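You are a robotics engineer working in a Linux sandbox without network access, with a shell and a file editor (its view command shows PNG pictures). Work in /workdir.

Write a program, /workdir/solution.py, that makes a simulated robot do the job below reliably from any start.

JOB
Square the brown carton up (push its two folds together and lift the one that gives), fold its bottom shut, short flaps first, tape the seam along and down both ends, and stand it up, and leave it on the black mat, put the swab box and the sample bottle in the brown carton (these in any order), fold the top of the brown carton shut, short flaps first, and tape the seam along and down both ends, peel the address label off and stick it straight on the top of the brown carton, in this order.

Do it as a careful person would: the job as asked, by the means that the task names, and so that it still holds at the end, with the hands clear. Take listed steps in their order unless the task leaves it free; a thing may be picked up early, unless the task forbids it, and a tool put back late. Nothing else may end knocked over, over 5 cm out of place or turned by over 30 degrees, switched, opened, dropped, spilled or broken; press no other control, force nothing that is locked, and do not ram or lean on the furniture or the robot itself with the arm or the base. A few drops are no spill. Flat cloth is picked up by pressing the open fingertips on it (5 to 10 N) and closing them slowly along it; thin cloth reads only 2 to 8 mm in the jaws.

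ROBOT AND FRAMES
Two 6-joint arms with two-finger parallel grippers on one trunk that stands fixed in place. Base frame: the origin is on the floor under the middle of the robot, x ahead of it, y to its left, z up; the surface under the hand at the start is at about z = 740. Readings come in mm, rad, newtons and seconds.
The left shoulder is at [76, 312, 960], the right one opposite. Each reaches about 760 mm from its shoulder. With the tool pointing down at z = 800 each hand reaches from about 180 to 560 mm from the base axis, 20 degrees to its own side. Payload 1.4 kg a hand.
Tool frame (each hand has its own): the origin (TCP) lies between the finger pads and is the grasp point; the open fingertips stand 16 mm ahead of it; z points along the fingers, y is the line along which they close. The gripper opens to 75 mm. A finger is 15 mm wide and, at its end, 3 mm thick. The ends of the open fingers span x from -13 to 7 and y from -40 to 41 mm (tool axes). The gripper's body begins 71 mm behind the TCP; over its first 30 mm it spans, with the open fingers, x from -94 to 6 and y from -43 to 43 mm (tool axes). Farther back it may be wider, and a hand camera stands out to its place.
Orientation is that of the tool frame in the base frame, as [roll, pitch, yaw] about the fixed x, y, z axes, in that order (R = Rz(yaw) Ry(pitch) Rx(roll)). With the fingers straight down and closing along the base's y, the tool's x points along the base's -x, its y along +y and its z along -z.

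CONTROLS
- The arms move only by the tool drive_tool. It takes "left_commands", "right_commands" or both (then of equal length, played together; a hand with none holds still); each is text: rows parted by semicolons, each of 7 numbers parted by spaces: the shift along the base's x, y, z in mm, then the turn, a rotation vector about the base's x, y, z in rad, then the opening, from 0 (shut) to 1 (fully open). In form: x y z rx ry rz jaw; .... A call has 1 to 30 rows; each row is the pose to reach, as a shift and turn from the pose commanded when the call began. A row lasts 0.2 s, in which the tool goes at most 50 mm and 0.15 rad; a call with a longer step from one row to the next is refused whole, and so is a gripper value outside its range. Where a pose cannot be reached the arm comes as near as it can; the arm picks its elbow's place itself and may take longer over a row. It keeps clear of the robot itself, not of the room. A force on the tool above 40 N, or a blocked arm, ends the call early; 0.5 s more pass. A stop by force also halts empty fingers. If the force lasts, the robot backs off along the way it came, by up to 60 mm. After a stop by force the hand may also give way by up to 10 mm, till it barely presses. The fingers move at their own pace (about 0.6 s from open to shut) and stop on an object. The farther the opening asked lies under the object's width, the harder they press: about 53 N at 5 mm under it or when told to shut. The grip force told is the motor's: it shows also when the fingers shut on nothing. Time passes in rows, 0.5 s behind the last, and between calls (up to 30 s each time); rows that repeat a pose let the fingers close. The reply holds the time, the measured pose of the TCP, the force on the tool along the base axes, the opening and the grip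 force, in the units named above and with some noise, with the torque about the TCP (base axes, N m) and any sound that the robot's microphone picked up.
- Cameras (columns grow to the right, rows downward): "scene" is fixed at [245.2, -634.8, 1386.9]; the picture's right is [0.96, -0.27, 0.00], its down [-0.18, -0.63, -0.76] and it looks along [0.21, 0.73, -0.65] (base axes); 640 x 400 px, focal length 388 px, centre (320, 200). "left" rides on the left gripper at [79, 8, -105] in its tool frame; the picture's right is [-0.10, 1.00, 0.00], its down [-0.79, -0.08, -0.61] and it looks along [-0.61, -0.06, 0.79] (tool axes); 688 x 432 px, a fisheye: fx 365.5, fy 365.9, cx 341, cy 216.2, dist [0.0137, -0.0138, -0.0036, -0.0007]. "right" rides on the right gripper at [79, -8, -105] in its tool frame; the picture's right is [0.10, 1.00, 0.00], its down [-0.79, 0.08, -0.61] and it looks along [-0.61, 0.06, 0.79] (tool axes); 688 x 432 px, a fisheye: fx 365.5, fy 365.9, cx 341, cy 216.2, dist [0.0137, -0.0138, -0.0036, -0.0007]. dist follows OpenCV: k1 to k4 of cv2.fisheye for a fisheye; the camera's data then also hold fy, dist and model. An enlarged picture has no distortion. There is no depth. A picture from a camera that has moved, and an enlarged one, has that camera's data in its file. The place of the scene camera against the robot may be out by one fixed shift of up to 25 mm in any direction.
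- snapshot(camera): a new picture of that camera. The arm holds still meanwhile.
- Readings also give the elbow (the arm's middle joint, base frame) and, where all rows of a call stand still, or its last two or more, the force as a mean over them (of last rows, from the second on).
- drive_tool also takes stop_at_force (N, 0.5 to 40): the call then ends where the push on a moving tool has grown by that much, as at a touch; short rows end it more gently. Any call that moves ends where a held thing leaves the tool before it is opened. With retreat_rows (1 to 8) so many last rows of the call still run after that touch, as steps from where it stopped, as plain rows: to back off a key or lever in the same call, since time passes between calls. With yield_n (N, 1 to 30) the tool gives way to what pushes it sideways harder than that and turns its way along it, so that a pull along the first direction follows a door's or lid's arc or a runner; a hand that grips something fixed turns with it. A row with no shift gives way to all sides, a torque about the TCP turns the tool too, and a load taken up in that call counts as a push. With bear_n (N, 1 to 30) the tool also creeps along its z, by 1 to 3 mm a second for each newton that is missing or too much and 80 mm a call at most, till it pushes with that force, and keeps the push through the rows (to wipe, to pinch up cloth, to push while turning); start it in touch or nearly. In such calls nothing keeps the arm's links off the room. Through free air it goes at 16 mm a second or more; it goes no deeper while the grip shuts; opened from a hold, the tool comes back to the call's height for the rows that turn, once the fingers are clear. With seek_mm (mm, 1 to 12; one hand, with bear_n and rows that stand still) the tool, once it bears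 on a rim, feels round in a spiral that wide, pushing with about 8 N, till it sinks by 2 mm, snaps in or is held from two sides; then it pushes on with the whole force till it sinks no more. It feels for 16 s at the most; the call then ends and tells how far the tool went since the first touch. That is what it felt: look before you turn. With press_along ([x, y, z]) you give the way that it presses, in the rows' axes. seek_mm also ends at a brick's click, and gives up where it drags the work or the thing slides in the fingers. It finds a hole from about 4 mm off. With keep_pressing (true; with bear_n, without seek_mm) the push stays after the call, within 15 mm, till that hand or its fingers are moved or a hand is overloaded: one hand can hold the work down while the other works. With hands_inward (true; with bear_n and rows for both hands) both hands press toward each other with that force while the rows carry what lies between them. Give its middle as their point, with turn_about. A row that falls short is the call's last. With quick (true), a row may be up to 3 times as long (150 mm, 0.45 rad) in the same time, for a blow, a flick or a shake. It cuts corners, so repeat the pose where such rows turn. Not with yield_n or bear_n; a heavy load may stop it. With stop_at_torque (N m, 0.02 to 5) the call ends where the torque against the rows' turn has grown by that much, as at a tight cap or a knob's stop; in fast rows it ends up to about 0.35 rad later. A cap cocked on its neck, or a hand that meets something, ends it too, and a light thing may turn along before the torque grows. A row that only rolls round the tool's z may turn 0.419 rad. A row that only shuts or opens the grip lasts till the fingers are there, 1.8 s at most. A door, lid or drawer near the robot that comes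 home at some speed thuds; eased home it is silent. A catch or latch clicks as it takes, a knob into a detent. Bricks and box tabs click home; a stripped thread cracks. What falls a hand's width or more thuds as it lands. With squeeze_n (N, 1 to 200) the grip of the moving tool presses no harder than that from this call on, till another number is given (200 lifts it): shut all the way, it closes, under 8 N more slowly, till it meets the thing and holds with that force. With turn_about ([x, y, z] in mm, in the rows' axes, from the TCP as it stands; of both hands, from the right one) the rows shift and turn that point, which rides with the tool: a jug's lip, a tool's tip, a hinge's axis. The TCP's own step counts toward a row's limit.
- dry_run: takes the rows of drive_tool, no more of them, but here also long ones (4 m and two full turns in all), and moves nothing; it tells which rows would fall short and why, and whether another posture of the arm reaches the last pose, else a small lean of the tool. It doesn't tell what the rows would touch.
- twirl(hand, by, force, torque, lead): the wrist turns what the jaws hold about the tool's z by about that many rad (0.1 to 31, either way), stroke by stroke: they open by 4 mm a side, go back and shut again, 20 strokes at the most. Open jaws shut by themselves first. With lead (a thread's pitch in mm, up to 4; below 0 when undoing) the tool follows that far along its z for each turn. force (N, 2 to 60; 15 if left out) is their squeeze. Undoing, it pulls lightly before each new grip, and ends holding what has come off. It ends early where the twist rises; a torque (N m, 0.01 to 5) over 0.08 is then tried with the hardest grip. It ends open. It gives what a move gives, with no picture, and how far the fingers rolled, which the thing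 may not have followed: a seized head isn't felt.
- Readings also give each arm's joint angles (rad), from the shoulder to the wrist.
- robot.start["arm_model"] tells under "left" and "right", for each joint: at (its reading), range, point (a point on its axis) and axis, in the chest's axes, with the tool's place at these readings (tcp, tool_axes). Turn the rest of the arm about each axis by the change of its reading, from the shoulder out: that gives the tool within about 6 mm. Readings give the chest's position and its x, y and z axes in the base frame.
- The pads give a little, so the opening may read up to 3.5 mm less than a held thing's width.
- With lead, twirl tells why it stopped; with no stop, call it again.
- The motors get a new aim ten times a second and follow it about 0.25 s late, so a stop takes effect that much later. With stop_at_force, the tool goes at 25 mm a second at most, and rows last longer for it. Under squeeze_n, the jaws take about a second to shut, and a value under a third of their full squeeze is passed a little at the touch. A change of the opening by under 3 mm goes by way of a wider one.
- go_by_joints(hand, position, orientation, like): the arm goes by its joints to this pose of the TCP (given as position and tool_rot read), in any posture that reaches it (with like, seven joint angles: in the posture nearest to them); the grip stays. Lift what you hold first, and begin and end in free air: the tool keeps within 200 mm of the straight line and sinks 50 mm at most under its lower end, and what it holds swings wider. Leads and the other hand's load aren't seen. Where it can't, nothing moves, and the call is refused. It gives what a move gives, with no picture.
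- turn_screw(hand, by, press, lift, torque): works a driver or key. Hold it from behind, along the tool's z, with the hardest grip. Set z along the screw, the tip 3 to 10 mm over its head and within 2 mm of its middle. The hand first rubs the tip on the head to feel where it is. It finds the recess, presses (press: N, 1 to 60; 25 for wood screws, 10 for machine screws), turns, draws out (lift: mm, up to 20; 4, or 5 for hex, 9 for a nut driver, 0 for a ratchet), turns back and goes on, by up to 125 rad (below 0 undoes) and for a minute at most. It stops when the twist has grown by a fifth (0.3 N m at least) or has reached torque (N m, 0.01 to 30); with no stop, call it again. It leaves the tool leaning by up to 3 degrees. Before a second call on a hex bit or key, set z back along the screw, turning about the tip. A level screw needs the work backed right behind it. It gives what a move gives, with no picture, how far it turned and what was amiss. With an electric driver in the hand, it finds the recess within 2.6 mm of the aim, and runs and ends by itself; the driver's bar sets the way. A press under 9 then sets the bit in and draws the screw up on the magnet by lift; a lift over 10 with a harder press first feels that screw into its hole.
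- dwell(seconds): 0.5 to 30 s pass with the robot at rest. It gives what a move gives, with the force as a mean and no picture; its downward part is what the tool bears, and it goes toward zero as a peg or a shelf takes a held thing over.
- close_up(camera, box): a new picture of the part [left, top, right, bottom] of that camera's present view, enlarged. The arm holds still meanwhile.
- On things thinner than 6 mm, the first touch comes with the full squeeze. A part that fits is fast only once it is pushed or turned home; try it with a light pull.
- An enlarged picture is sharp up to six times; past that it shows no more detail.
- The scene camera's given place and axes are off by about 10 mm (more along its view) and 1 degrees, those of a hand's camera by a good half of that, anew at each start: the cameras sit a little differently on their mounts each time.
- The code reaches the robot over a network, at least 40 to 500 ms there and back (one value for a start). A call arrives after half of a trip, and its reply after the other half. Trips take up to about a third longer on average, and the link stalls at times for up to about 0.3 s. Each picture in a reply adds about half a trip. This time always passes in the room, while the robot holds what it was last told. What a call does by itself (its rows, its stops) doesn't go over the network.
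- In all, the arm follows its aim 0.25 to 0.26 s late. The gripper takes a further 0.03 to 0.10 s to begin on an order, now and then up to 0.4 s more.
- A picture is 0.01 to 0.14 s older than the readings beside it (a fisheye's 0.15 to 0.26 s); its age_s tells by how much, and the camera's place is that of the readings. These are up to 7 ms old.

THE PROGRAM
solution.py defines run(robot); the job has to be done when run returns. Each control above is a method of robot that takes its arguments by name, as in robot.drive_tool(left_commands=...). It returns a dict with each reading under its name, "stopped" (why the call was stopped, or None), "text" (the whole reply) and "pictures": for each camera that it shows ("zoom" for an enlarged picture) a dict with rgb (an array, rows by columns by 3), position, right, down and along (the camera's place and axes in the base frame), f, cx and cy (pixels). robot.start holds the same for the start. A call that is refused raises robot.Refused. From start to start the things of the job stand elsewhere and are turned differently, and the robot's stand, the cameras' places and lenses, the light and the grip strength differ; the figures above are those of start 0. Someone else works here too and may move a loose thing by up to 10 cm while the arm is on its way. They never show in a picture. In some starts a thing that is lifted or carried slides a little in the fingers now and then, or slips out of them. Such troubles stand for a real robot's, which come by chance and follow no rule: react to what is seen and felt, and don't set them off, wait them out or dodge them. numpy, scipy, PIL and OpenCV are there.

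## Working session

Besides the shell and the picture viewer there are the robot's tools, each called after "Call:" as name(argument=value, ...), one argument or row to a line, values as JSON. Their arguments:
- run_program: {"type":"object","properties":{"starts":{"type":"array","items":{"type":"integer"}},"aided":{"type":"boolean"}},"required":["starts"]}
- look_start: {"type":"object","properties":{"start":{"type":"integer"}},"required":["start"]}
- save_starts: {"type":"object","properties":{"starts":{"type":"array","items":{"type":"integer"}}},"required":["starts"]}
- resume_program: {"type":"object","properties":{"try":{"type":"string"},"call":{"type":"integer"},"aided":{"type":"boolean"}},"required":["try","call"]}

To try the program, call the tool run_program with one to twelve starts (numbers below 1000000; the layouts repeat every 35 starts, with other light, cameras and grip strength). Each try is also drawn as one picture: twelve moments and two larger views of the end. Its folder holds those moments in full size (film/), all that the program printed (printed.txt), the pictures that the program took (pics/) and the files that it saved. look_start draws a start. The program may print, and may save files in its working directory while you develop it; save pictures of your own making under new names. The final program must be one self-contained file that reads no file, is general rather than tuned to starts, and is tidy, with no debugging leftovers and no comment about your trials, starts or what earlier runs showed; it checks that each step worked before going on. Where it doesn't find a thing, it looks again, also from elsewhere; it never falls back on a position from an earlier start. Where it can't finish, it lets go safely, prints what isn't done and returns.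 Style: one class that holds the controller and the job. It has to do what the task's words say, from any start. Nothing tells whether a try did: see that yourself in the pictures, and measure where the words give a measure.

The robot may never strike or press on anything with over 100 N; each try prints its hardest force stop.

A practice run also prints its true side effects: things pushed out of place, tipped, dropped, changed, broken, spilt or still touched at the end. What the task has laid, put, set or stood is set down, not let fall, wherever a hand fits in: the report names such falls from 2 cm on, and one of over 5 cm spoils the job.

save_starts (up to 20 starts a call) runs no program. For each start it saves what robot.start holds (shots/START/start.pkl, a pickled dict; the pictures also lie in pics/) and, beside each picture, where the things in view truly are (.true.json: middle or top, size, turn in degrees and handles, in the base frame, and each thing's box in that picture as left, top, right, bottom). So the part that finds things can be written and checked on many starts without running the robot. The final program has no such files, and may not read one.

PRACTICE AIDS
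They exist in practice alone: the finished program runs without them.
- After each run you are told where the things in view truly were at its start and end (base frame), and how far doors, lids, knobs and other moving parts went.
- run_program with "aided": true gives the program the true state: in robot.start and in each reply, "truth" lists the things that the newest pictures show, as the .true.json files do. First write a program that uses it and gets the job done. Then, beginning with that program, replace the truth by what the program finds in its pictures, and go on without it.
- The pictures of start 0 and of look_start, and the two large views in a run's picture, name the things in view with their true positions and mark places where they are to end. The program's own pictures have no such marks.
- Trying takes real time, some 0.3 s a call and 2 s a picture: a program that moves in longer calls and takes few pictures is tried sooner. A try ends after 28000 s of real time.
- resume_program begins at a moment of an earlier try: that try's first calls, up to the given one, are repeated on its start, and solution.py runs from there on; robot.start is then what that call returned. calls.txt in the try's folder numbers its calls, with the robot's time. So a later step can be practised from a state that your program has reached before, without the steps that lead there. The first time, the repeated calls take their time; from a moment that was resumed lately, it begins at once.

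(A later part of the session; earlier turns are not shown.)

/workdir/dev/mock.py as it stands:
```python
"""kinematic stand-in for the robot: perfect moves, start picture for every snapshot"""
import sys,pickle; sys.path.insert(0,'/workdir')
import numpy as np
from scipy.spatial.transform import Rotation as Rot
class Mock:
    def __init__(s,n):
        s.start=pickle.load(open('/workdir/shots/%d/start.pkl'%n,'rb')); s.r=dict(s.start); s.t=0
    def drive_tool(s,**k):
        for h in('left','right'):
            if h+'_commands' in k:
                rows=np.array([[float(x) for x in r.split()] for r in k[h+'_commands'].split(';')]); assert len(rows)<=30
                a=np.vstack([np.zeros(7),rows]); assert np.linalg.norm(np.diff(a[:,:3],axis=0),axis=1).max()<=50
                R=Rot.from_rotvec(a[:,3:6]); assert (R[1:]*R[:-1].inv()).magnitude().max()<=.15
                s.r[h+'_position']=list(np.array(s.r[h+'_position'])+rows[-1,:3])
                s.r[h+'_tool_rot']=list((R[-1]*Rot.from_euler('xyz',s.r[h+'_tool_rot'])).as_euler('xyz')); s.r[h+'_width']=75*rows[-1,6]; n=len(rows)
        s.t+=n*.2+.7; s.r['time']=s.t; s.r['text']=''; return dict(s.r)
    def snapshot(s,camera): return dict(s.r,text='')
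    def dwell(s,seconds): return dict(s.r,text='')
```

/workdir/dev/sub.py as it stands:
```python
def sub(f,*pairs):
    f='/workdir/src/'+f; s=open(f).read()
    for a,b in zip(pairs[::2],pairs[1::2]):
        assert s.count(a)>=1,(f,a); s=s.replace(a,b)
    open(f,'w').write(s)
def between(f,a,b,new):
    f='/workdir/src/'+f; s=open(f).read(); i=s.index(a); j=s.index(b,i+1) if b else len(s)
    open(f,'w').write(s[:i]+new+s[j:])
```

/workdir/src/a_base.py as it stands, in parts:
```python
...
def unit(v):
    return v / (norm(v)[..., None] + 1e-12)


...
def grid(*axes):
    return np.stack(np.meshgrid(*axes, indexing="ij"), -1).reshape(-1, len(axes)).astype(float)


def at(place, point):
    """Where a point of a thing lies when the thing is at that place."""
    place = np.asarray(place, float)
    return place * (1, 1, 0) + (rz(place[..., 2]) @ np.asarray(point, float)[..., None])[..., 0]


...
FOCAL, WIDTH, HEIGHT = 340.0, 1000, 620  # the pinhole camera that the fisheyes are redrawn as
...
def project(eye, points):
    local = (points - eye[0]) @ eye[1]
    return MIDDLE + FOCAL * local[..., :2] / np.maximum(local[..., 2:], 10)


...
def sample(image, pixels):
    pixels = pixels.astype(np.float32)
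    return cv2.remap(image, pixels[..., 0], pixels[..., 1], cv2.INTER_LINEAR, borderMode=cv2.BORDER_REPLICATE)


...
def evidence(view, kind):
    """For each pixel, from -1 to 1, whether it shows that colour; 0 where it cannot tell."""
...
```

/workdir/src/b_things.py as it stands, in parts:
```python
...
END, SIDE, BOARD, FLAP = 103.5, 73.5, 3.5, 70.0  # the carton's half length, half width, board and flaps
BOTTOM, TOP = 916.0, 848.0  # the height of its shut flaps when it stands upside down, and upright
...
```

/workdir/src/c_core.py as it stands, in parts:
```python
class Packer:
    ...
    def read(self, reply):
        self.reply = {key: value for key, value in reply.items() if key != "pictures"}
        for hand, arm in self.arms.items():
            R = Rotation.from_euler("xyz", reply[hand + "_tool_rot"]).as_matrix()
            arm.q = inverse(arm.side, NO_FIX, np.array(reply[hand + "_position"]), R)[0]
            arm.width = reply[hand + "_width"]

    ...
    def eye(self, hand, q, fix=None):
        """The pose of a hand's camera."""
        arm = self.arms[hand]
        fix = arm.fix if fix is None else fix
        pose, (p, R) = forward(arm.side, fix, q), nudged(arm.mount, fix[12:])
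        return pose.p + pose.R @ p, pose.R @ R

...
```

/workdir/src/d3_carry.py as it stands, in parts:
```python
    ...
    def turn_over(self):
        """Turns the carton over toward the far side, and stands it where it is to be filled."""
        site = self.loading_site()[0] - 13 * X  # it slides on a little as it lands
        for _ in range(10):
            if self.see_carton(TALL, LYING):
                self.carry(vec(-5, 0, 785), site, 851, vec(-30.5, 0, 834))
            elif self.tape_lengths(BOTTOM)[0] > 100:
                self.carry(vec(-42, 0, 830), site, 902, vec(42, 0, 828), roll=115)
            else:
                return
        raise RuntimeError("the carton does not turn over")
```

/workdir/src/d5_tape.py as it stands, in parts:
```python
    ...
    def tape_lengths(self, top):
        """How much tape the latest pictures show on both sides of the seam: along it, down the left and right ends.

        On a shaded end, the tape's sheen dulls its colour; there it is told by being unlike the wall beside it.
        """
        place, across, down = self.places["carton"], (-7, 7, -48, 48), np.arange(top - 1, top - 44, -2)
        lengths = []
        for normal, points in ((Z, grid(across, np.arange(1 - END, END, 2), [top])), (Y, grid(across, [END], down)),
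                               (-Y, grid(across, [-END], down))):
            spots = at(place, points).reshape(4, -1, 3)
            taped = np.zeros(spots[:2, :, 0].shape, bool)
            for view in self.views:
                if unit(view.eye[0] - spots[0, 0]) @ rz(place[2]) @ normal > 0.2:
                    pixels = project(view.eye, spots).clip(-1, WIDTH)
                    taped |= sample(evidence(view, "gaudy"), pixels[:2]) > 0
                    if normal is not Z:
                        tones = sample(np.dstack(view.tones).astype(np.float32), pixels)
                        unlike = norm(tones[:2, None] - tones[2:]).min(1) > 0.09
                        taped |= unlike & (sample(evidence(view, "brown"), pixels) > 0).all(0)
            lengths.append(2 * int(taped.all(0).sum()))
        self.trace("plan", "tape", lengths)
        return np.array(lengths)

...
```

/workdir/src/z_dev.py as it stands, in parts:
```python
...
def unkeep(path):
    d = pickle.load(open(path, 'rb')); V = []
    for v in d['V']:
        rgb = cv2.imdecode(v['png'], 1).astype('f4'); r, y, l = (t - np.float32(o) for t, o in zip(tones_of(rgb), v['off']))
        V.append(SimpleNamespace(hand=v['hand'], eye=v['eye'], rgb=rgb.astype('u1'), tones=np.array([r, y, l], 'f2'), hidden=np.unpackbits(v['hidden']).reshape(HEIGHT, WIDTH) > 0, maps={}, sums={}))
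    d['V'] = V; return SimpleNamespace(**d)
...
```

```bash
cd /workdir; cat src/a_base.py; cat dev/ld.py; cat src/z_dev.py | head -120
```

```text
"""Squares, tapes, fills and labels a carton with two arms, guided by the hand cameras.

Lengths are in mm, angles in degrees and forces in N.  The arms' readings are off by some
degrees, so every picture also serves to calibrate them against the edges of the mat.  A place
is (x, y, yaw) on the table.  The carton is worked on with its seam along the base's y.
"""
from types import SimpleNamespace

import cv2
import numpy as np
from scipy.sparse.csgraph import dijkstra
from scipy.spatial.distance import cdist
from scipy.spatial.transform import Rotation

# ----------------------------------------------------------------------------- geometry

X, Y, Z = np.eye(3)
ZERO = np.zeros(3)
DOWN = np.diag([-1.0, 1.0, -1.0])


def vec(*parts):
    return np.stack(np.broadcast_arrays(*parts), -1).astype(float)


def norm(v):
    return np.linalg.norm(v, axis=-1)


def unit(v):
    return v / (norm(v)[..., None] + 1e-12)


def sin(angle):
    return np.sin(np.radians(angle))


def cos(angle):
    return np.cos(np.radians(angle))


def atan(y, x):
    return np.degrees(np.arctan2(y, x))


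def wrap(angle, period=360):
    return (angle + period / 2) % period - period / 2


def about(axis, angle):
    R = np.zeros(np.shape(angle) + (3, 3))
    i, j = (axis + 1) % 3, (axis + 2) % 3
    R[..., axis, axis] = 1
    R[..., i, i] = R[..., j, j] = cos(angle)
    R[..., j, i], R[..., i, j] = sin(angle), -sin(angle)
    return R


def rx(angle):
    return about(0, angle)


def ry(angle):
    return about(1, angle)


def rz(angle):
    return about(2, angle)


def spin(vector):
    return Rotation.from_rotvec(np.radians(vector)).as_matrix()


def spin_of(R):
    return np.degrees(Rotation.from_matrix(R).as_rotvec())


def back(R):
    return np.swapaxes(R, -1, -2)


def grid(*axes):
    return np.stack(np.meshgrid(*axes, indexing="ij"), -1).reshape(-1, len(axes)).astype(float)


def at(place, point):
    """Where a point of a thing lies when the thing is at that place."""
    place = np.asarray(place, float)
    return place * (1, 1, 0) + (rz(place[..., 2]) @ np.asarray(point, float)[..., None])[..., 0]


def block(length, width, low, high, x=0.0, y=0.0):
    """Corners of a box: the lower ring, then the upper ring."""
    ring = [(x + a * length / 2, y + b * width / 2) for a, b in ((-1, -1), (1, -1), (1, 1), (-1, 1))]
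    return np.array([(*corner, z) for z in (low, high) for corner in ring])


def drum(radius, low, high, x=0.0, y=0.0):
    ring = np.arange(0, 360, 30)
    return np.vstack([vec(x + 1.02 * radius * cos(ring), y + 1.02 * radius * sin(ring), z) for z in (low, high)])


def solid(place, corners):
    """The box round these corners, as an obstacle: centre, half sizes, axes."""
    low, high = corners.reshape(-1, 3).min(0), corners.reshape(-1, 3).max(0)
    return at(place, (low + high) / 2), (high - low) / 2, rz(place[2])


def box_gap(centres, radii, solids):
    """The least gap between a set of balls (last axis) and the solids."""
    gap = np.full(centres.shape[:-2], np.inf)
    for middle, half, axes in solids:
        out = np.abs((centres - middle) @ axes) - half
        distance = norm(np.maximum(out, 0)) + np.minimum(out.max(-1), 0)
        gap = np.minimum(gap, (distance - radii).min(-1))
    return gap


def ball_gap(centres, radii, others, sizes):
    """The least gap between a set of balls (last axis) and other balls."""
    return ((cdist(centres.reshape(-1, 3), others) - sizes).min(1).reshape(centres.shape[:-1]) - radii).min(-1)


def paired_gap(centres, radii, others, sizes):
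    """The same where the other balls, too, come in many sets."""
    squares = (centres ** 2).sum(-1)[..., None] + (others ** 2).sum(-1)[..., None, :] - 2 * centres @ back(others)
    return (np.sqrt(np.abs(squares)) - radii[:, None] - sizes).min((-1, -2))


def climb(score, centre, spread, rng, first=1200, rounds=11):
    """Maximises a score of many guesses at once, by a narrowing random search."""
    spread = np.asarray(spread, float)
    guesses = np.vstack([centre, centre + spread * rng.uniform(-1, 1, (first, len(spread)))])
    for step in 0.2 * 0.62 ** np.arange(rounds):
        best = guesses[np.argsort(-score(guesses))[:10]]
        moved = np.repeat(best, 10, axis=0) + step * spread * rng.normal(size=(100, len(spread)))
        guesses = np.vstack([best, moved])
    scores = score(guesses)
    return guesses[scores.argmax()], scores.max()


def slopes(function, x):
    value = function(x)
    return value, np.stack([(function(x + step) - value) / 0.01 for step in 0.01 * np.eye(len(x))], 1)


# ----------------------------------------------------------------------------- the arms

SIDES = {"left": 1, "right": -1}
OTHER = {"left": "right", "right": "left"}
LOWEST = np.array([-140.0, -88, 2, -88, -88, -118])
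HIGHEST = np.array([140.0, 118, 175, 88, 88, 118])
STIFFNESS = np.array([300, 350, 350, 14, 13, 8]) * 1000 * np.pi / 180  # N mm a degree
SWEEP = np.array([7, 7, 6, 4, 3, 2])  # about how far a degree of each joint moves the hand
UPPER_ARM, FOREARM, FOREARM_BEND, WRIST = 264.0, 252.2, 13.76, 74.0
FLANGE = vec(44, 0, 166.5)  # from the wrist's centre to the TCP
TIP = vec(1.5, 0, 16)  # the middle of the shut fingertips
CORNER = vec(7, 0, 16)  # their corner at the camera's side
APEXES = vec(6, (-39, 39), 14.5)  # the open fingertips' outermost corners, as the camera sees them
NO_FIX = np.zeros(18)  # a fix holds joint offsets, the foot's shift and turn, the camera's shift and turn
FIX_SPREAD = np.repeat([2.5, 3, 0.8, 6, 0.8], [6, 3, 3, 3, 3])
CAMERA_BALL, MOTOR_BALLS, UPPER_ARM_BALLS = -18, slice(-15, -13), slice(-7, -2)  # among the balls that fill an arm
PLAY = np.repeat([1.0, 0.25], 3)  # what a fix cannot tell of a camera's pose


def forward(side, fix, q):
    """The tool's pose (p, R), the joints' origins and their axes."""
    a, b, c, d, e, f = np.moveaxis(q + fix[:6], -1, 0)
    swing = spin(fix[9:12]) @ rz(a)
    wrist = swing @ ry(b + c + d - 180)
    R = wrist @ rx(e) @ DOWN @ rz(f)
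    foot = vec(60, 300 * side, 960) + fix[6:9] + 0 * swing[..., 0]
    shoulder = foot + 20 * swing[..., 0]
    elbow = shoulder + UPPER_ARM * (swing @ ry(b))[..., 2]
    knuckle = elbow + FOREARM * (swing @ ry(b + c - FOREARM_BEND))[..., 2]
    centre = knuckle - WRIST * wrist[..., 2]
    axes = [swing[..., 2]] + [swing[..., 1]] * 3 + [wrist[..., 0], R[..., 2]]
    origins = [foot, shoulder, elbow, knuckle, centre, centre]
    return SimpleNamespace(p=centre + R @ FLANGE, R=R, origins=np.stack(origins, -2), axes=np.stack(axes, -2))


def inverse(side, fix, p, R):
    """The joint readings for a tool pose, and how many degrees they keep from their limits."""
    foot = spin(fix[9:12])
    centre = (p - R @ FLANGE - vec(60, 300 * side, 960) - fix[6:9]) @ foot
    a = atan(centre[..., 1], centre[..., 0])
    local = back(foot @ rz(a)) @ R
    e = np.degrees(np.arcsin(np.clip(local[..., 1, 2], -1, 1)))
    pitch = wrap(atan(-local[..., 0, 2], -local[..., 2, 2]) + 60) - 60
    roll = back(ry(pitch) @ rx(e) @ DOWN) @ local
    out = np.hypot(centre[..., 0], centre[..., 1]) - 20 + WRIST * sin(pitch)
    up = centre[..., 2] + WRIST * cos(pitch)
    fold = (out ** 2 + up ** 2 - UPPER_ARM ** 2 - FOREARM ** 2) / (2 * UPPER_ARM * FOREARM)
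    bend = np.degrees(np.arccos(np.clip(fold, -1, 1)))
    b = atan(out, up) - atan(FOREARM * sin(bend), UPPER_ARM + FOREARM * cos(bend))
    c = bend + FOREARM_BEND
    q = vec(a, b, c, pitch + 180 - b - c, e, atan(roll[..., 1, 0], roll[..., 0, 0])) - fix[:6]
    slack = np.minimum(q - LOWEST, HIGHEST - q).min(-1)
    unstretched = 0.985 - fold  # a nearly straight arm sways
    return q, np.minimum(slack, np.minimum(150 * unstretched, 65 * unstretched))


def hand_balls(jaw):
    """Balls (x, y, z, radius) that fill the gripper and its camera, in the tool's frame."""
    fingers = ((13, -2, 5, 2.5), (0, -13, 4, 4), (-18, -27, 3, 5.5), (-36, -40, 0, 8), (-52, -70, -2, 11))
    balls = [(x, side * (37.5 * jaw + radius), z, radius)
             for side in (1, -1) for z, low, high, radius in fingers
             for x in np.linspace(low, high, 2 + (high - low > 25))]
    balls += [(x, y, -76, 17) for x in (-79, -54, -29, -4) for y in (-27, 0, 27)]
    balls += [(-40, 0, z, 30) for z in (-110, -145)] + [(-78, 0, -100, 16)]
    balls += [(x, 0, -125, 9) for x in (10, 35, 60)] + [(93, 0, -122, 18)]
    return np.array(balls, float)


def arm_balls(pose, held):
    """Centres and radii of balls that fill an arm in these poses, from the hand to the foot."""
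    foot, shoulder, elbow, knuckle, centre = np.moveaxis(pose.origins[..., :5, :], -2, 0)
    links = ((centre, centre - 20 * pose.axes[..., 5, :], 34, 2), (knuckle, centre + 50 * pose.axes[..., 4, :], 34, 2),
             (elbow, knuckle, 40, 6), (shoulder, elbow, 42, 5), (foot - 50 * Z, shoulder, 50, 2))
    centres = [pose.p[..., None, :] + held[:, :3] @ back(pose.R)]
    centres += [np.linspace(start, end, count, axis=-2) for start, end, _, count in links]
    radii = [held[:, 3]] + [np.full(count, radius) for _, _, radius, count in links]
    return np.concatenate(centres, -2), np.concatenate(radii)


def link_balls(side, q):
    """The arm's links where the robot takes them to be when it keeps its arms apart."""
    return arm_balls(forward(side, NO_FIX, q), np.zeros((0, 4)))


def aim(p, R, jaw=None, force=ZERO, point=TIP):
    """A pose to go to: a point of the tool at p, where it presses with that force."""
    return SimpleNamespace(p=np.asarray(p, float), R=R, jaw=jaw, force=np.asarray(force, float), point=point)


def on(place, p, R, jaw=None, force=ZERO, point=TIP):
    """An aim given in the frame of a thing at that place."""
    return aim(at(place, p), rz(place[..., 2]) @ R, jaw, at(place * Z, force), point)


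def shifted(target, by, jaw=None):
    return aim(target.p + by, target.R, target.jaw if jaw is None else jaw, ZERO, target.point)


def pressing(target, force):
    return aim(target.p, target.R, target.jaw, force, target.point)


def outward(p, side):
    return (p - vec(60, 300 * side, 0)) * (1, 1, 0)


def leant(R, p, side, angle):
    """The axes of a hand at p when it leans back toward its shoulder."""
    return spin(np.cross(unit(outward(p, side)), Z) * angle[..., None]) @ R


def over(target, side, height, jaw=None):
    """The aim drawn back along the fingers; far from the shoulder, an upright hand also leans back."""
    upright = np.interp(-target.R[..., 2, 2], (0.7, 0.95), (0, 1))
    R = leant(target.R, target.p, side, height * upright * np.clip(norm(outward(target.p, side)) / 1000 - 0.33, 0, 0.2))
    return aim(target.p - height * R[..., 2], R, target.jaw if jaw is None else jaw, ZERO, target.point)


def both(way):
    """The aims of both hands, from a function of the side."""
    return {hand: way(side) for hand, side in SIDES.items()}


def leaning(side, pitch, lean):
    """Fingers down, the hand pitched toward the robot and leaning to its own side."""
    return ry(-pitch) @ rx(-side * lean) @ DOWN


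# ----------------------------------------------------------------------------- pictures

FOCAL, WIDTH, HEIGHT = 340.0, 1000, 620  # the pinhole camera that the fisheyes are redrawn as
MIDDLE = vec(WIDTH / 2, HEIGHT / 2)


def project(eye, points):
    local = (points - eye[0]) @ eye[1]
    return MIDDLE + FOCAL * local[..., :2] / np.maximum(local[..., 2:], 10)


def rays(pixels):
    return unit(np.concatenate([(pixels - MIDDLE) / FOCAL, np.ones_like(pixels[..., :1])], -1))


def nudged(eye, change):
    return eye[0] + change[:3], spin(change[3:]) @ eye[1]


def sample(image, pixels):
    pixels = pixels.astype(np.float32)
    return cv2.remap(image, pixels[..., 0], pixels[..., 1], cv2.INTER_LINEAR, borderMode=cv2.BORDER_REPLICATE)


def ramp(value, middle, width):
    return np.clip((value - middle) / width, -1, 1)


def evidence(view, kind):
    """For each pixel, from -1 to 1, whether it shows that colour; 0 where it cannot tell."""
    red, yellow, light = view.tones.astype(np.float32)
    brown = np.minimum(ramp(red + yellow, 0.24, 0.1), ramp(red, 0.05, 0.06))
    gaudy = ramp(red + yellow, 0.8, 0.15)
    found = {
        "brown": lambda: np.minimum(brown, (1 - gaudy) / 2),
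        "gaudy": lambda: np.maximum(np.minimum(gaudy, ramp(red, 0.2, 0.1)), np.minimum(brown, 0)),
        "green": lambda: np.minimum(ramp(-red, 0.3, 0.12), ramp(yellow, -0.12, 0.1)),
        "blue": lambda: np.minimum(ramp(-yellow, 0.42, 0.12), ramp(light, -1.5, 0.2)),
        "shaded blue": lambda: ramp(-yellow, 0.36, 0.12),
        "dark": lambda: np.minimum(ramp(-light, 0.42, 0.2), ramp(-light - 8 * (red + yellow), 1.25, 0.45))
        * (1 - brown) / 2,
        "white": lambda: np.minimum(ramp(light, -0.55, 0.25), ramp(-yellow, 0.012, 0.045)),
    }[kind]()
    return found * ~view.hidden


def cover(view, kind, outlines):
    """The evidence for a colour summed over silhouettes, each that of some prisms, given their corners' pixels."""
    if kind not in view.sums:
        view.sums[kind] = cv2.integral(evidence(view, kind), sdepth=cv2.CV_32F)
    outlines = outlines.astype(np.float32) + 0.5
    count = outlines.shape[2] // 2
    ring, following = np.arange(count), (np.arange(count) + 1) % count
    starts = outlines[:, None, :, np.r_[ring, ring + count, ring]]
    spans = outlines[:, None, :, np.r_[following, following + count, ring + count]] - starts
    rows = outlines[..., 1]
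    cuts = np.linspace(rows.min((1, 2)), rows.max((1, 2)), 33, axis=1, dtype=np.float32)[..., None]
    upper, lower = cuts[:, :-1], cuts[:, 1:]
    along = ((upper + lower)[..., None] / 2 - starts[..., 1]) / (spans[..., 1] + 1e-4)
    columns, crossed = starts[..., 0] + along * spans[..., 0], np.abs(along - 0.5) <= 0.5
    left = np.sort(np.where(crossed, columns, WIDTH).min(3).clip(-1, WIDTH), 2)
    right = np.sort(np.where(crossed.any(3), np.where(crossed, columns, -1).max(3), WIDTH).clip(-1, WIDTH), 2)
    left[..., 1:] = np.maximum(left[..., 1:], right[..., :-1])
    corners = ((right, lower, 1), (left, lower, -1), (right, upper, -1), (left, upper, 1))
    return sum(sign * sample(view.sums[kind], vec(x, y.clip(-1, HEIGHT)).reshape(len(x), -1, 2))
               for x, y, sign in corners).sum(1)


def match(views, shape, places):
    """How well a shape, a list of (colour, corners, weight), fits the pictures at each place."""
    return sum(weight * cover(view, kind, project(view.eye, at(places[:, None, None], corners)))
               for view in views for kind, corners, weight in shape)


def fill(views, shape, place):
    """The mean share of a shape's parts that shows their colours, and the share of the first that is in sight."""
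    counts = np.zeros((len(shape), 4))
    for view in views:
        taken = view.hidden
        for count, (kind, corners, _) in zip(counts, shape):
            pixels = project(view.eye, at(place, corners.reshape(-1, 3)))
            hull = cv2.convexHull(pixels.clip(-3000, 3000).astype(np.int32))
            within = cv2.fillConvexPoly(np.zeros((HEIGHT, WIDTH), np.uint8), hull, 1) > 0
            values = evidence(view, kind)[within & ~taken]
            count += (values > 0).sum(), (values < 0).sum() + (values == 0).sum() / 5, len(values), cv2.contourArea(hull)
            taken = taken | within
    right, wrong, seen, whole = counts.T
    return (right / (right + wrong + 1)).mean(), seen[0] / (whole[0] + 1)


def rim(length, width, z):
    """Points along the edges of a rectangle, and the edges' outward normals."""
    corners = block(length, width, z, z)[:4]
    spans = np.roll(corners, -1, 0) - corners
    steps = np.linspace(0.03, 0.97, 36)[:, None, None]
    return (corners + steps * spans).reshape(-1, 3), np.tile(unit(np.cross(spans, Z)), (36, 1))


def find_edges(view, eye, points, normals, kind, reach):
    """Seeks a colour's edge near these points; gives which were found, and their planes through the camera."""
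    pixels = project(eye, points)
    along = unit(project(eye, points + np.cross(Z, normals)) - pixels)
    across = along[:, ::-1] * (1, -1)
    across *= np.sign(((project(eye, points + normals) - pixels) * across).sum(1))[:, None]
    offsets = np.arange(-reach - 5, reach + 6)
    line = (pixels[:, None] + offsets[:, None] * across[:, None]).clip(-1, WIDTH)
    colour = sample(evidence(view, kind), line)
    windows = np.lib.stride_tricks.sliding_window_view(colour, 11, axis=1)
    step = np.minimum(windows[..., :3].mean(2), -windows[..., -3:].mean(2))
    sharp = windows[..., :5].mean(2) - windows[..., 6:].mean(2)
    best = np.argmax((step + sharp) * (1 - 0.3 * np.abs(offsets[5:-5]) / reach), 1)
    found = step[np.arange(len(best)), best] > 0.45
    pixels = pixels + across * (best - reach)[:, None]
    line = (pixels[:, None] + np.arange(-4, 4.1, 0.5)[:, None] * across[:, None]).clip(-1, WIDTH)
    profile = sample(view.rgb, line).astype(float)
    outside = profile[:, -3:].mean(1, keepdims=True)
    contrast = profile[:, :3].mean(1, keepdims=True) - outside
    inside = ((profile - outside) * contrast).sum(2) / ((contrast ** 2).sum(2) + 1e-6)
    pixels = pixels + across * (inside.clip(0, 1).sum(1) / 2 - 4.25)[:, None]
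    return found, unit(np.cross(rays(pixels), rays(pixels + along)))


def misfit(eye, points, planes):
    """By about how many pixels the points miss their planes."""
    local = ((points - eye[0])[..., None, :] @ eye[1])[..., 0, :]
    return FOCAL * (unit(local) * planes).sum(-1)


import sys,glob; sys.path.insert(0,'/workdir/dev')
from mock import *
exec(''.join(open(f).read() for f in sorted(glob.glob('/workdir/src/[a-e]*_*.py')))+open('/workdir/src/z_dev.py').read())
Packer.call=_call
def views(run):
    V=pickle.load(open(glob.glob('/workdir/runs/%s*/views.pkl'%run)[0],'rb'))
    for v in V: v.rgb,v.red,v.yellow,v.light=(x.astype('f4') for x in (v.rgb,v.red,v.yellow,v.light))
    return V


# ================================================================ DEV
import sys, pickle, time, traceback
np.set_printoptions(precision=1, suppress=True, linewidth=200)
_call = Packer.call
SHAPES['mat'] = [('dark', block(*MAT_SIZE, MAT_TOP, MAT_TOP), 1)]
def _dcall(self, control, **a):
    self.n += 1; q0 = [x.q for x in self.arms.values()]
    try: r = _call(self, control, **a)
    except Exception as e:
        print('   REFUSED', self.n, control, str(e)[:200]); raise
    for t in r.get('truth') or []: self.T[t['name']] = dict(t, n=self.n)
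    known = ('stops so far', 'time', 'left_', 'right_', 'chest', 'left joints allow', 'right joints allow', 'taken')
    for l in r['text'].split('\n'):
        if l and not l.startswith(known) and 'times; it has' not in l and 'heard: rip' != l.strip(): print('   [%d] %s' % (self.n, l[:230]), *([fmt(x) for x in q0 + [a.q for a in self.arms.values()]] if not l.startswith('heard') else []))
    return r
Packer.call = _dcall
def rel(self, p):
    """true base position -> my frame"""
    M = self.T['black mat']['top']; p = np.array(p, float)
    return at(self.places['mat'], p - (M[0], M[1], 0))
def tplace(self, name, off=(0, 0, 0), dyaw=0):
    t = self.T.get(name)
    if t is None or 'black mat' not in self.T: return np.full(3, np.nan)
    p = rel(self, np.array(t['centre']) + rz(t['yaw']) @ np.array(off, float))
    return vec(p[0], p[1], wrap(t['yaw'] + dyaw + self.places['mat'][2]))
def draw(self, views, shapes, name, scale=.5):
    ims = []
    for v in views:
        im = v.rgb[..., ::-1].clip(0, 255).astype('u1').copy(); im[v.hidden] = im[v.hidden] // 2 + np.array([40, 0, 40], 'u1')
        for shape, place in shapes:
            for k, c, w in (SHAPES[shape] if isinstance(shape, str) else shape):
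                if w > 0: cv2.polylines(im, [cv2.convexHull(project(v.eye, at(place, c)).clip(-3e3, 3e3).round().astype('i4'))], True, (0, 255, 0), 1, cv2.LINE_AA)
        ims.append(cv2.resize(im[20:520, 60:940], None, fx=scale, fy=scale, interpolation=cv2.INTER_AREA))
    while len(ims) > 4 and len(ims) % 4: ims.append(ims[0] * 0)
    cv2.imwrite(name + '.jpg', np.vstack([np.hstack(ims[i:i + 4]) for i in range(0, len(ims), 4)]))
def dsave(self, name):
    d = {k: v for k, v in self.__dict__.items() if k not in ('robot', 'views')}
    d['arms'] = {h: {k: v for k, v in vars(a).items() if k != 'lens'} for h, a in self.arms.items()}
    d['lensinfo'] = self.lensinfo
    pickle.dump(d, open(name + '.pkl', 'wb'))
def dload(robot, path):
    d = pickle.load(open(path, 'rb')); self = Packer.__new__(Packer); self.__dict__.update(d); self.robot = robot; self.taped = d.get('taped'); self.seat = d.get('seat', by_the_neck()); self.droop = d.get('droop', 0.)
    self.arms = {h: SimpleNamespace(**{'sag': 0, **a}) for h, a in d['arms'].items()}
    for h, p in d['lensinfo'].items():
        self.arms[h].lens = cv2.fisheye.initUndistortRectifyMap(np.array([[p['f'], 0, p['cx']], [0, p['fy'], p['cy']], [0, 0, 1]]), np.array(p['dist'], float), np.eye(3), np.array([[FOCAL, 0, MIDDLE[0]], [0, FOCAL, MIDDLE[1]], [0, 0, 1]]), (WIDTH, HEIGHT), cv2.CV_32FC1)
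    return self
def cstate(self):
    o = []
    for n, t in sorted(self.T.items()):
        if n.startswith('brown carton ') and 'now' in t and n.split()[2] + n.split()[3] != 'rightwall' and n.split()[2] + n.split()[3] != 'backwall' and (abs(t['now']) > 2.5):
            o.append(''.join(x[0] for x in n.split()[2:4]).upper() + ('=' if t.get('n') == self.n else '~') + '%d' % t['now'])
    t = self.T.get('address label')
    if t and t.get('n') == self.n and 'gun' in self.places and self.n > 300 and len(self.arms['left'].cargo) + (abs(t['centre'][2] - 815) > 1): o = ['L', fmt(rel(self, t['centre'])), 'y%d t%d' % (t['yaw'], t['tilt']), fmt(t['foot_top_z'])]
    t = self.T.get('red tape gun')
    if t and t.get('n') == self.n and t['centre'][2] > 800: o.insert(0, 'G%s y%d t%d' % (fmt(rel(self, t['centre'])), t['yaw'], t['tilt']))
    t = self.T.get('brown carton')
    return ('C%s%s y%d t%d ' % ('=' if t.get('n') == self.n else '~', rel(self, t['centre']).round().astype(int), t['yaw'], t['tilt']) if t else '') + ' '.join(o)
def fmt(x):
    if isinstance(x, (np.ndarray, list, tuple)): return '(' + ' '.join(fmt(y) for y in x) + ')'
    return '%.0f' % x if isinstance(x, (float, np.floating)) and abs(x) > 3 else '%.1f' % x if isinstance(x, (float, np.floating)) else str(x)
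def keep(self, tag, views, place):
    V = [dict(hand=v.hand, eye=v.eye, png=cv2.imencode('.jpg', v.rgb.clip(0, 255).astype('u1'), [1, 97, 7, 0x111111])[1], hidden=np.packbits(v.hidden),
              off=[float(np.median((t - u)[200:300, 400:600])) for t, u in zip(tones_of(v.rgb.astype('f4')), v.tones.astype('f4'))]) for v in views]
    T = {n: (t, rel(self, t.get('centre') or t.get('top'))) for n, t in self.T.items() if 'black mat' in self.T and (t.get('centre') or t.get('top'))}
    pickle.dump(dict(V=V, T=T, place=place, n=self.n, mat=self.places['mat']), open('k%02d_%s.pkl' % (self.sheet, tag.replace(' ', '_')), 'wb'))
def tones_of(rgb):
    tone = np.log(cv2.GaussianBlur(rgb, (0, 0), 0.9) + 2); return tone[..., 0] - tone[..., 1], tone[..., 1] - tone[..., 2], tone.mean(2)
def unkeep(path):
    d = pickle.load(open(path, 'rb')); V = []
    for v in d['V']:
        rgb = cv2.imdecode(v['png'], 1).astype('f4'); r, y, l = (t - np.float32(o) for t, o in zip(tones_of(rgb), v['off']))
        V.append(SimpleNamespace(hand=v['hand'], eye=v['eye'], rgb=rgb.astype('u1'), tones=np.array([r, y, l], 'f2'), hidden=np.unpackbits(v['hidden']).reshape(HEIGHT, WIDTH) > 0, maps={}, sums={}))
    d['V'] = V; return SimpleNamespace(**d)
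def trace(self, tag, *a):
    if a and isinstance(a[0], list) and isinstance(a[0][0], SimpleNamespace):
        self.sheet = getattr(self, 'sheet', 0) + 1
        draw(self, a[0], [(a[1], a[2]), ('mat', self.places['mat'])], 'v%02d_%s' % (self.sheet, tag.replace(' ', '_'))); keep(self, tag, a[0], a[2]); a = a[2:]
        print(self.n, tag, *map(fmt, a), cstate(self) if 'black mat' in self.T else ''); return
    if tag in ('site', 'drag', 'plan'): print(self.n, tag, *map(fmt, a)); return
    print(self.n, tag, *map(fmt, a), *('%s%s F%s' % (h[0], fmt(self.where(h)), fmt(np.round(self.reply[h + '_ft_force']).astype(int))) for h in SIDES), cstate(self) if 'black mat' in self.T else '')
Packer.trace = trace
_move = Packer.move
FINE = False
def _dmove(self, speed=30, hold=0, **ways):
    if not FINE: return _move(self, speed, hold, **ways)
    ways = {h: w if isinstance(w, list) else [w] for h, w in ways.items()}; heard = ''
    for k in range(max(map(len, ways.values()))):
        heard += _move(self, speed, hold, **{h: w[min(k, len(w) - 1)] for h, w in ways.items()}); self.trace('  fine')
    return heard
Packer.move = _dmove
_travel = Packer.travel
PATHS = False
def _dtravel(self, hand, *a, **k):
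    marks = _travel(self, hand, *a, **k)
    if PATHS:
        print(self.n, 'travel', hand, 'lag', fmt(self.lag(hand)), 'F', fmt(np.array(self.reply[hand + '_ft_force'])), cstate(self))
        for p, q in zip(marks, marks[1:]):
            Q = np.linspace(p, q, 9); pose = self.pose(hand, Q); print('     ', fmt(q), fmt((pose.p + pose.R @ TIP)[[4, 8]]), fmt(self.room(hand, Q)))
    return marks
Packer.travel = _dtravel

PIECES = False
_drive = Packer.drive
def _ddrive(self, orders, jaws, hold=0, **o):
    if not (PIECES and self.arms['right'].held and len(orders.get('right', [])) > 8): return _drive(self, orders, jaws, hold, **o)
    for k in range(0, len(orders['right']), 4):
        _drive(self, {h: q[k:k + 4] for h, q in orders.items()}, {h: j[k:k + 4] for h, j in jaws.items()}, 0, **o); self.call('snapshot', camera='scene'); t = self.T['red tape gun']
        print('   piece', fmt(self.where('right')), 'gun', fmt(rel(self, t['centre'])), t['yaw'], t['tilt'], t.get('foot_top_z'), cstate(self)[:60])
    return ''
Packer.drive = _ddrive
```

```bash
cd /workdir; ls runs | tail -40; cat build; cat res; cat logs
```

```text
099_start6
100_start47
100_start51
100_start52
100_start53
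100_start56
100_start59
100_start61
100_start63
100_start65
100_start66
100_start67
100_start69
101_start101
101_start102
101_start104
101_start41
101_start72
101_start75
101_start82
101_start86
101_start88
101_start91
101_start94
101_start96
102_start41
103_start105
103_start106
103_start108
103_start109
103_start111
103_start112
103_start113
103_start114
103_start115
103_start121
103_start136
103_start137
104_start115
105_start108
#!/bin/bash
# build [hook.py] : dev build with the hook file appended; "final" builds the clean program
cd /workdir
if [ "$1" = final ]; then python3 dev/strip.py; else cat src/[a-e]*_*.py src/z_dev.py ${1:-src/hook.py} > solution.py; fi
python3 -c "import ast;ast.parse(open('solution.py').read())" && wc -l solution.py
#!/bin/bash
# res RUN FIRST [LAST]: dev build that resumes from the checkpoint before step FIRST of that run ("-" = from the start)
cd /workdir
if [ "$1" = - ]; then P=None; F=0; else D=$(ls -d runs/$1* | head -1); P="'/workdir/$D/step$(($2-1)).pkl'"; F=$2; python3 -c "
import pickle; print('${D##*/}','call',pickle.load(open($P,'rb'))['n'])"; fi
sed -e "1s|.*|RESUME, FIRST, LAST = $P, $F, ${3:-99}|" -e "s|PREP|${PREP:-pass}|" src/hook.py > /tmp/hook.py; ./build /tmp/hook.py
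#!/bin/bash
# logs of the newest run's starts
N0=$(ls -d /workdir/runs/* | sort -V | tail -1 | sed 's/.*\///; s/_.*//'); N0=${R:-$N0}
for d in $(ls -d /workdir/runs/${N0}_* | sort -V); do echo "== ${d##*/}"; cat $d/log.txt | grep -E "${G:-.}" | sed -E 's/[BFLR]B[=~](89|90) ?//g; s/ t90//; s/LW~[0-9]+ ?//' | cut -c1-${W:-220} | tail -${N:-60}; done
```

```bash
cd /workdir; cat > /tmp/t1.py <<'E'
exec(open("/workdir/dev/ld.py").read())
import re
rows=[]
for d in sorted(glob.glob('runs/10[0-5]_*')):
    try: s6=pickle.load(open(d+'/step6.pkl','rb'))['n']; s7=pickle.load(open(d+'/step7.pkl','rb'))['n']
    except Exception as e: continue
    for f in sorted(glob.glob(d+'/k*_see.pkl')):
        n=pickle.load(open(f,'rb'))['n']
        if not s6<n<=s7: continue
        k=unkeep(f); t=k.T['brown carton'][0]
        place=k.place; top=BOTTOM
        spots=at(place,grid((-7,7,-48,48,-62,62),np.arange(1-END,END,2),[top])).reshape(6,-1,3)
        old=np.zeros(spots[:2,:,0].shape,bool); new=old.copy(); new2=old.copy()
        for view in k.V:
            if unit(view.eye[0]-spots[0,0])@Z>0.2:
                px=project(view.eye,spots).clip(-1,WIDTH)
                g=sample(evidence(view,'gaudy'),px)
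                old|=g[:2]>0
                new|=(g[:2]>0)&(g[2:4]<=0).all(0)
                tones=sample(np.dstack(view.tones).astype(np.float32),px)
                new2|=(g[:2]>0)&(tones[:2,:,2]>tones[2:4,:,2].mean(0)-0.45)
        rows.append((round(t['centre'][2]),t['tilt'],2*old.all(0).sum(),2*new.all(0).sum(),2*new2.all(0).sum(),f[5:]))
for r in sorted(rows): 
    if r[2]>0 or r[0]>800: print(*r)
print(len(rows))
E
python3 /tmp/t1.py
```

```text
794 90 2 0 0 100_start69/k25_see.pkl
794 90 2 0 0 101_start91/k19_see.pkl
794 90 2 2 0 103_start121/k17_see.pkl
794 90 4 4 0 100_start56/k20_see.pkl
794 90 6 0 0 103_start109/k17_see.pkl
794 90 10 0 0 103_start136/k21_see.pkl
794 90 12 0 0 103_start106/k16_see.pkl
794 90 12 0 2 103_start114/k20_see.pkl
794 90 12 0 10 103_start112/k16_see.pkl
794 90 14 0 0 100_start63/k17_see.pkl
794 90 16 14 10 104_start115/k21_see.pkl
794 90 18 0 0 100_start65/k19_see.pkl
794 90 28 0 22 101_start104/k19_see.pkl
794 90 30 0 8 100_start53/k18_see.pkl
794 90 58 2 34 103_start105/k19_see.pkl
794 90 134 8 62 104_start115/k19_see.pkl
794 90 162 74 76 101_start88/k19_see.pkl
863 90 198 198 198 104_start115/k18_see.pkl
863 90 200 200 200 101_start72/k16_see.pkl
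863 90 202 202 198 100_start65/k17_see.pkl
863 90 202 202 198 101_start91/k18_see.pkl
863 90 202 202 202 103_start105/k18_see.pkl
863 90 202 202 202 103_start106/k15_see.pkl
863 90 202 202 202 103_start109/k16_see.pkl
863 90 204 204 200 100_start56/k18_see.pkl
863 90 204 204 200 101_start75/k19_see.pkl
863 90 204 204 200 103_start112/k15_see.pkl
863 90 204 204 202 103_start113/k19_see.pkl
863 90 204 204 204 100_start59/k20_see.pkl
863 90 204 204 204 100_start69/k23_see.pkl
863 90 204 204 204 101_start104/k18_see.pkl
863 90 204 204 204 101_start94/k22_see.pkl
863 90 204 204 204 103_start114/k19_see.pkl
863 90 204 204 204 103_start121/k16_see.pkl
863 90 206 206 202 101_start82/k18_see.pkl
863 90 206 206 204 103_start137/k17_see.pkl
863 90 206 206 206 100_start47/k18_see.pkl
863 90 206 206 206 100_start52/k15_see.pkl
863 90 206 206 206 100_start63/k15_see.pkl
863 91 200 200 200 103_start111/k18_see.pkl
863 91 202 194 202 101_start96/k22_see.pkl
863 91 202 200 202 100_start53/k16_see.pkl
863 91 202 202 200 101_start101/k21_see.pkl
863 91 202 202 200 103_start136/k20_see.pkl
863 91 202 202 202 100_start66/k31_see.pkl
863 91 202 202 202 101_start41/k17_see.pkl
863 91 206 206 204 101_start88/k18_see.pkl
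864 90 206 206 206 100_start61/k25_see.pkl
887 180 0 0 0 100_start47/k19_see.pkl
887 180 0 0 0 100_start52/k16_see.pkl
887 180 0 0 0 100_start53/k17_see.pkl
887 180 0 0 0 100_start59/k21_see.pkl
887 180 0 0 0 100_start63/k16_see.pkl
887 180 0 0 0 100_start66/k32_see.pkl
887 180 0 0 0 100_start69/k24_see.pkl
887 180 0 0 0 101_start41/k18_see.pkl
887 180 0 0 0 103_start111/k19_see.pkl
887 180 6 6 6 100_start56/k19_see.pkl
887 180 16 16 16 100_start65/k18_see.pkl
79
```

```bash
cd /workdir; cat > /tmp/e.py <<'E'
exec(open('/workdir/dev/sub.py').read())
sub('d5_tape.py','''                    taped |= sample(evidence(view, "gaudy"), pixels[:2]) > 0
                    if normal is not Z:
''','''                    gaudy = sample(evidence(view, "gaudy"), pixels) > 0
                    if normal is Z:
                        taped |= gaudy[:2] & ~gaudy[2:].any(0)
                    else:
''','''                        taped |= unlike & (sample''','''                        taped |= gaudy[:2] | unlike & (sample''',
'''        On a shaded end, the tape's sheen dulls its colour; there it is told by being unlike the wall beside it.
''','''        The inside of an open carton is as rich in colour as the tape, but not only along the seam.  On a shaded
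        end, the tape's sheen dulls its colour; there it is told by being unlike the wall beside it.
''')
sub('d3_carry.py','self.tape_lengths(BOTTOM)[0] > 100','self.tape_lengths(BOTTOM)[0] > 140')
E
python3 /tmp/e.py; cat dev/strip.py; cp -r src backup/src_2305; ./build final; python3 -m pyflakes solution.py; awk 'length>125' solution.py | wc -l; cp solution.py backup/final_2305.py; cat src/hook.py
```

```text
import ast, glob, re
src = ''.join(open(f).read() for f in sorted(glob.glob('/workdir/src/[a-e]*_*.py')))
lines = src.split('\n'); drop = set()
for node in ast.walk(ast.parse(src)):
    if isinstance(node, (ast.Expr, ast.Assign)):
        text = lines[node.lineno - 1].strip()
        if text.startswith(('self.trace(', 'self.reply = ')) or text.endswith('# dev'): drop |= set(range(node.lineno, node.end_lineno + 1))
out = '\n'.join(l for k, l in enumerate(lines, 1) if k not in drop)
ast.parse(out); open('/workdir/solution.py', 'w').write(out)
2278 solution.py
4
RESUME, FIRST, LAST = None, 0, 99
def _attempt(action):
    try: action()
    except Exception as e:
        print('TROUBLE', '<'.join(f.name for f in traceback.extract_tb(e.__traceback__)[:0:-1] if f.name not in ('<lambda>','go')), repr(e)[:150]); _attempt.n += 1
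        if not isinstance(e, RuntimeError): print(*traceback.format_exc().splitlines()[-7:], sep='\n')
        return False
    return True
_attempt.n = 0
Packer.attempt = staticmethod(_attempt)
def run(robot):
    sys.stdout = open('log.txt', 'w', buffering=1); t0 = time.process_time()
    if RESUME: self = dload(robot, RESUME)
    else:
        self = Packer(robot); self.n = 0; self.T = {t['name']: t for t in robot.start.get('truth') or []}
        self.lensinfo = {h: {k: v for k, v in robot.start['pictures'][h].items() if k != 'rgb'} for h in SIDES}
    PREP
    def wrapped(k, name, step):
        def go():
            step(); dsave(self, 'step%d' % k); print('DONE', k, name, 'call', self.n, 'time', self.reply['time'])
            if k == 0: surveyed(self)
        return name, go
    steps = [wrapped(k, *s) for k, s in enumerate(self.steps()) if FIRST <= k <= LAST]
    Packer.steps = lambda self: steps
    self.work()
    print('END calls', self.n, 'cpu %.0f' % (time.process_time() - t0), 'time', self.reply['time'], 'troubles', _attempt.n, 'MB', __import__('resource').getrusage(0).ru_maxrss // 1024)
def surveyed(self):
    V = self.views
    S = [(n, self.places[n]) for n in ('mat', 'flat', 'gun', 'box', 'bottle', 'label')]; draw(self, V, S, 'survey')
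    if 'black mat' not in self.T: return
    o = ['mat' + fmt(self.places['mat'] - vec(*self.T['black mat']['top'][:2], 0)), 'flat' + fmt(self.places['flat'] - tplace(self, 'brown carton', (70, 0, 0), 90)), 'apex', *[fmt((a.apexes - project(a.mount, APEXES)).ravel()) if a.apexes is not None else None for a in self.arms.values()]]
    for n, tn, dy in (('gun', 'red tape gun', 0), ('box', 'swab box', 0), ('bottle', 'sample bottle', 0), ('label', 'address label', 90)):
        p = self.places[n]; e = p - tplace(self, tn, dyaw=dy); e[2] = wrap(e[2], 180 if n == 'box' else 360) * (n != 'bottle'); o.append(n + fmt(e))
    print(*o)
python3.13: No module named pyflakes
```

```bash
cd /workdir; ./res -
```

```text
2478 solution.py
```

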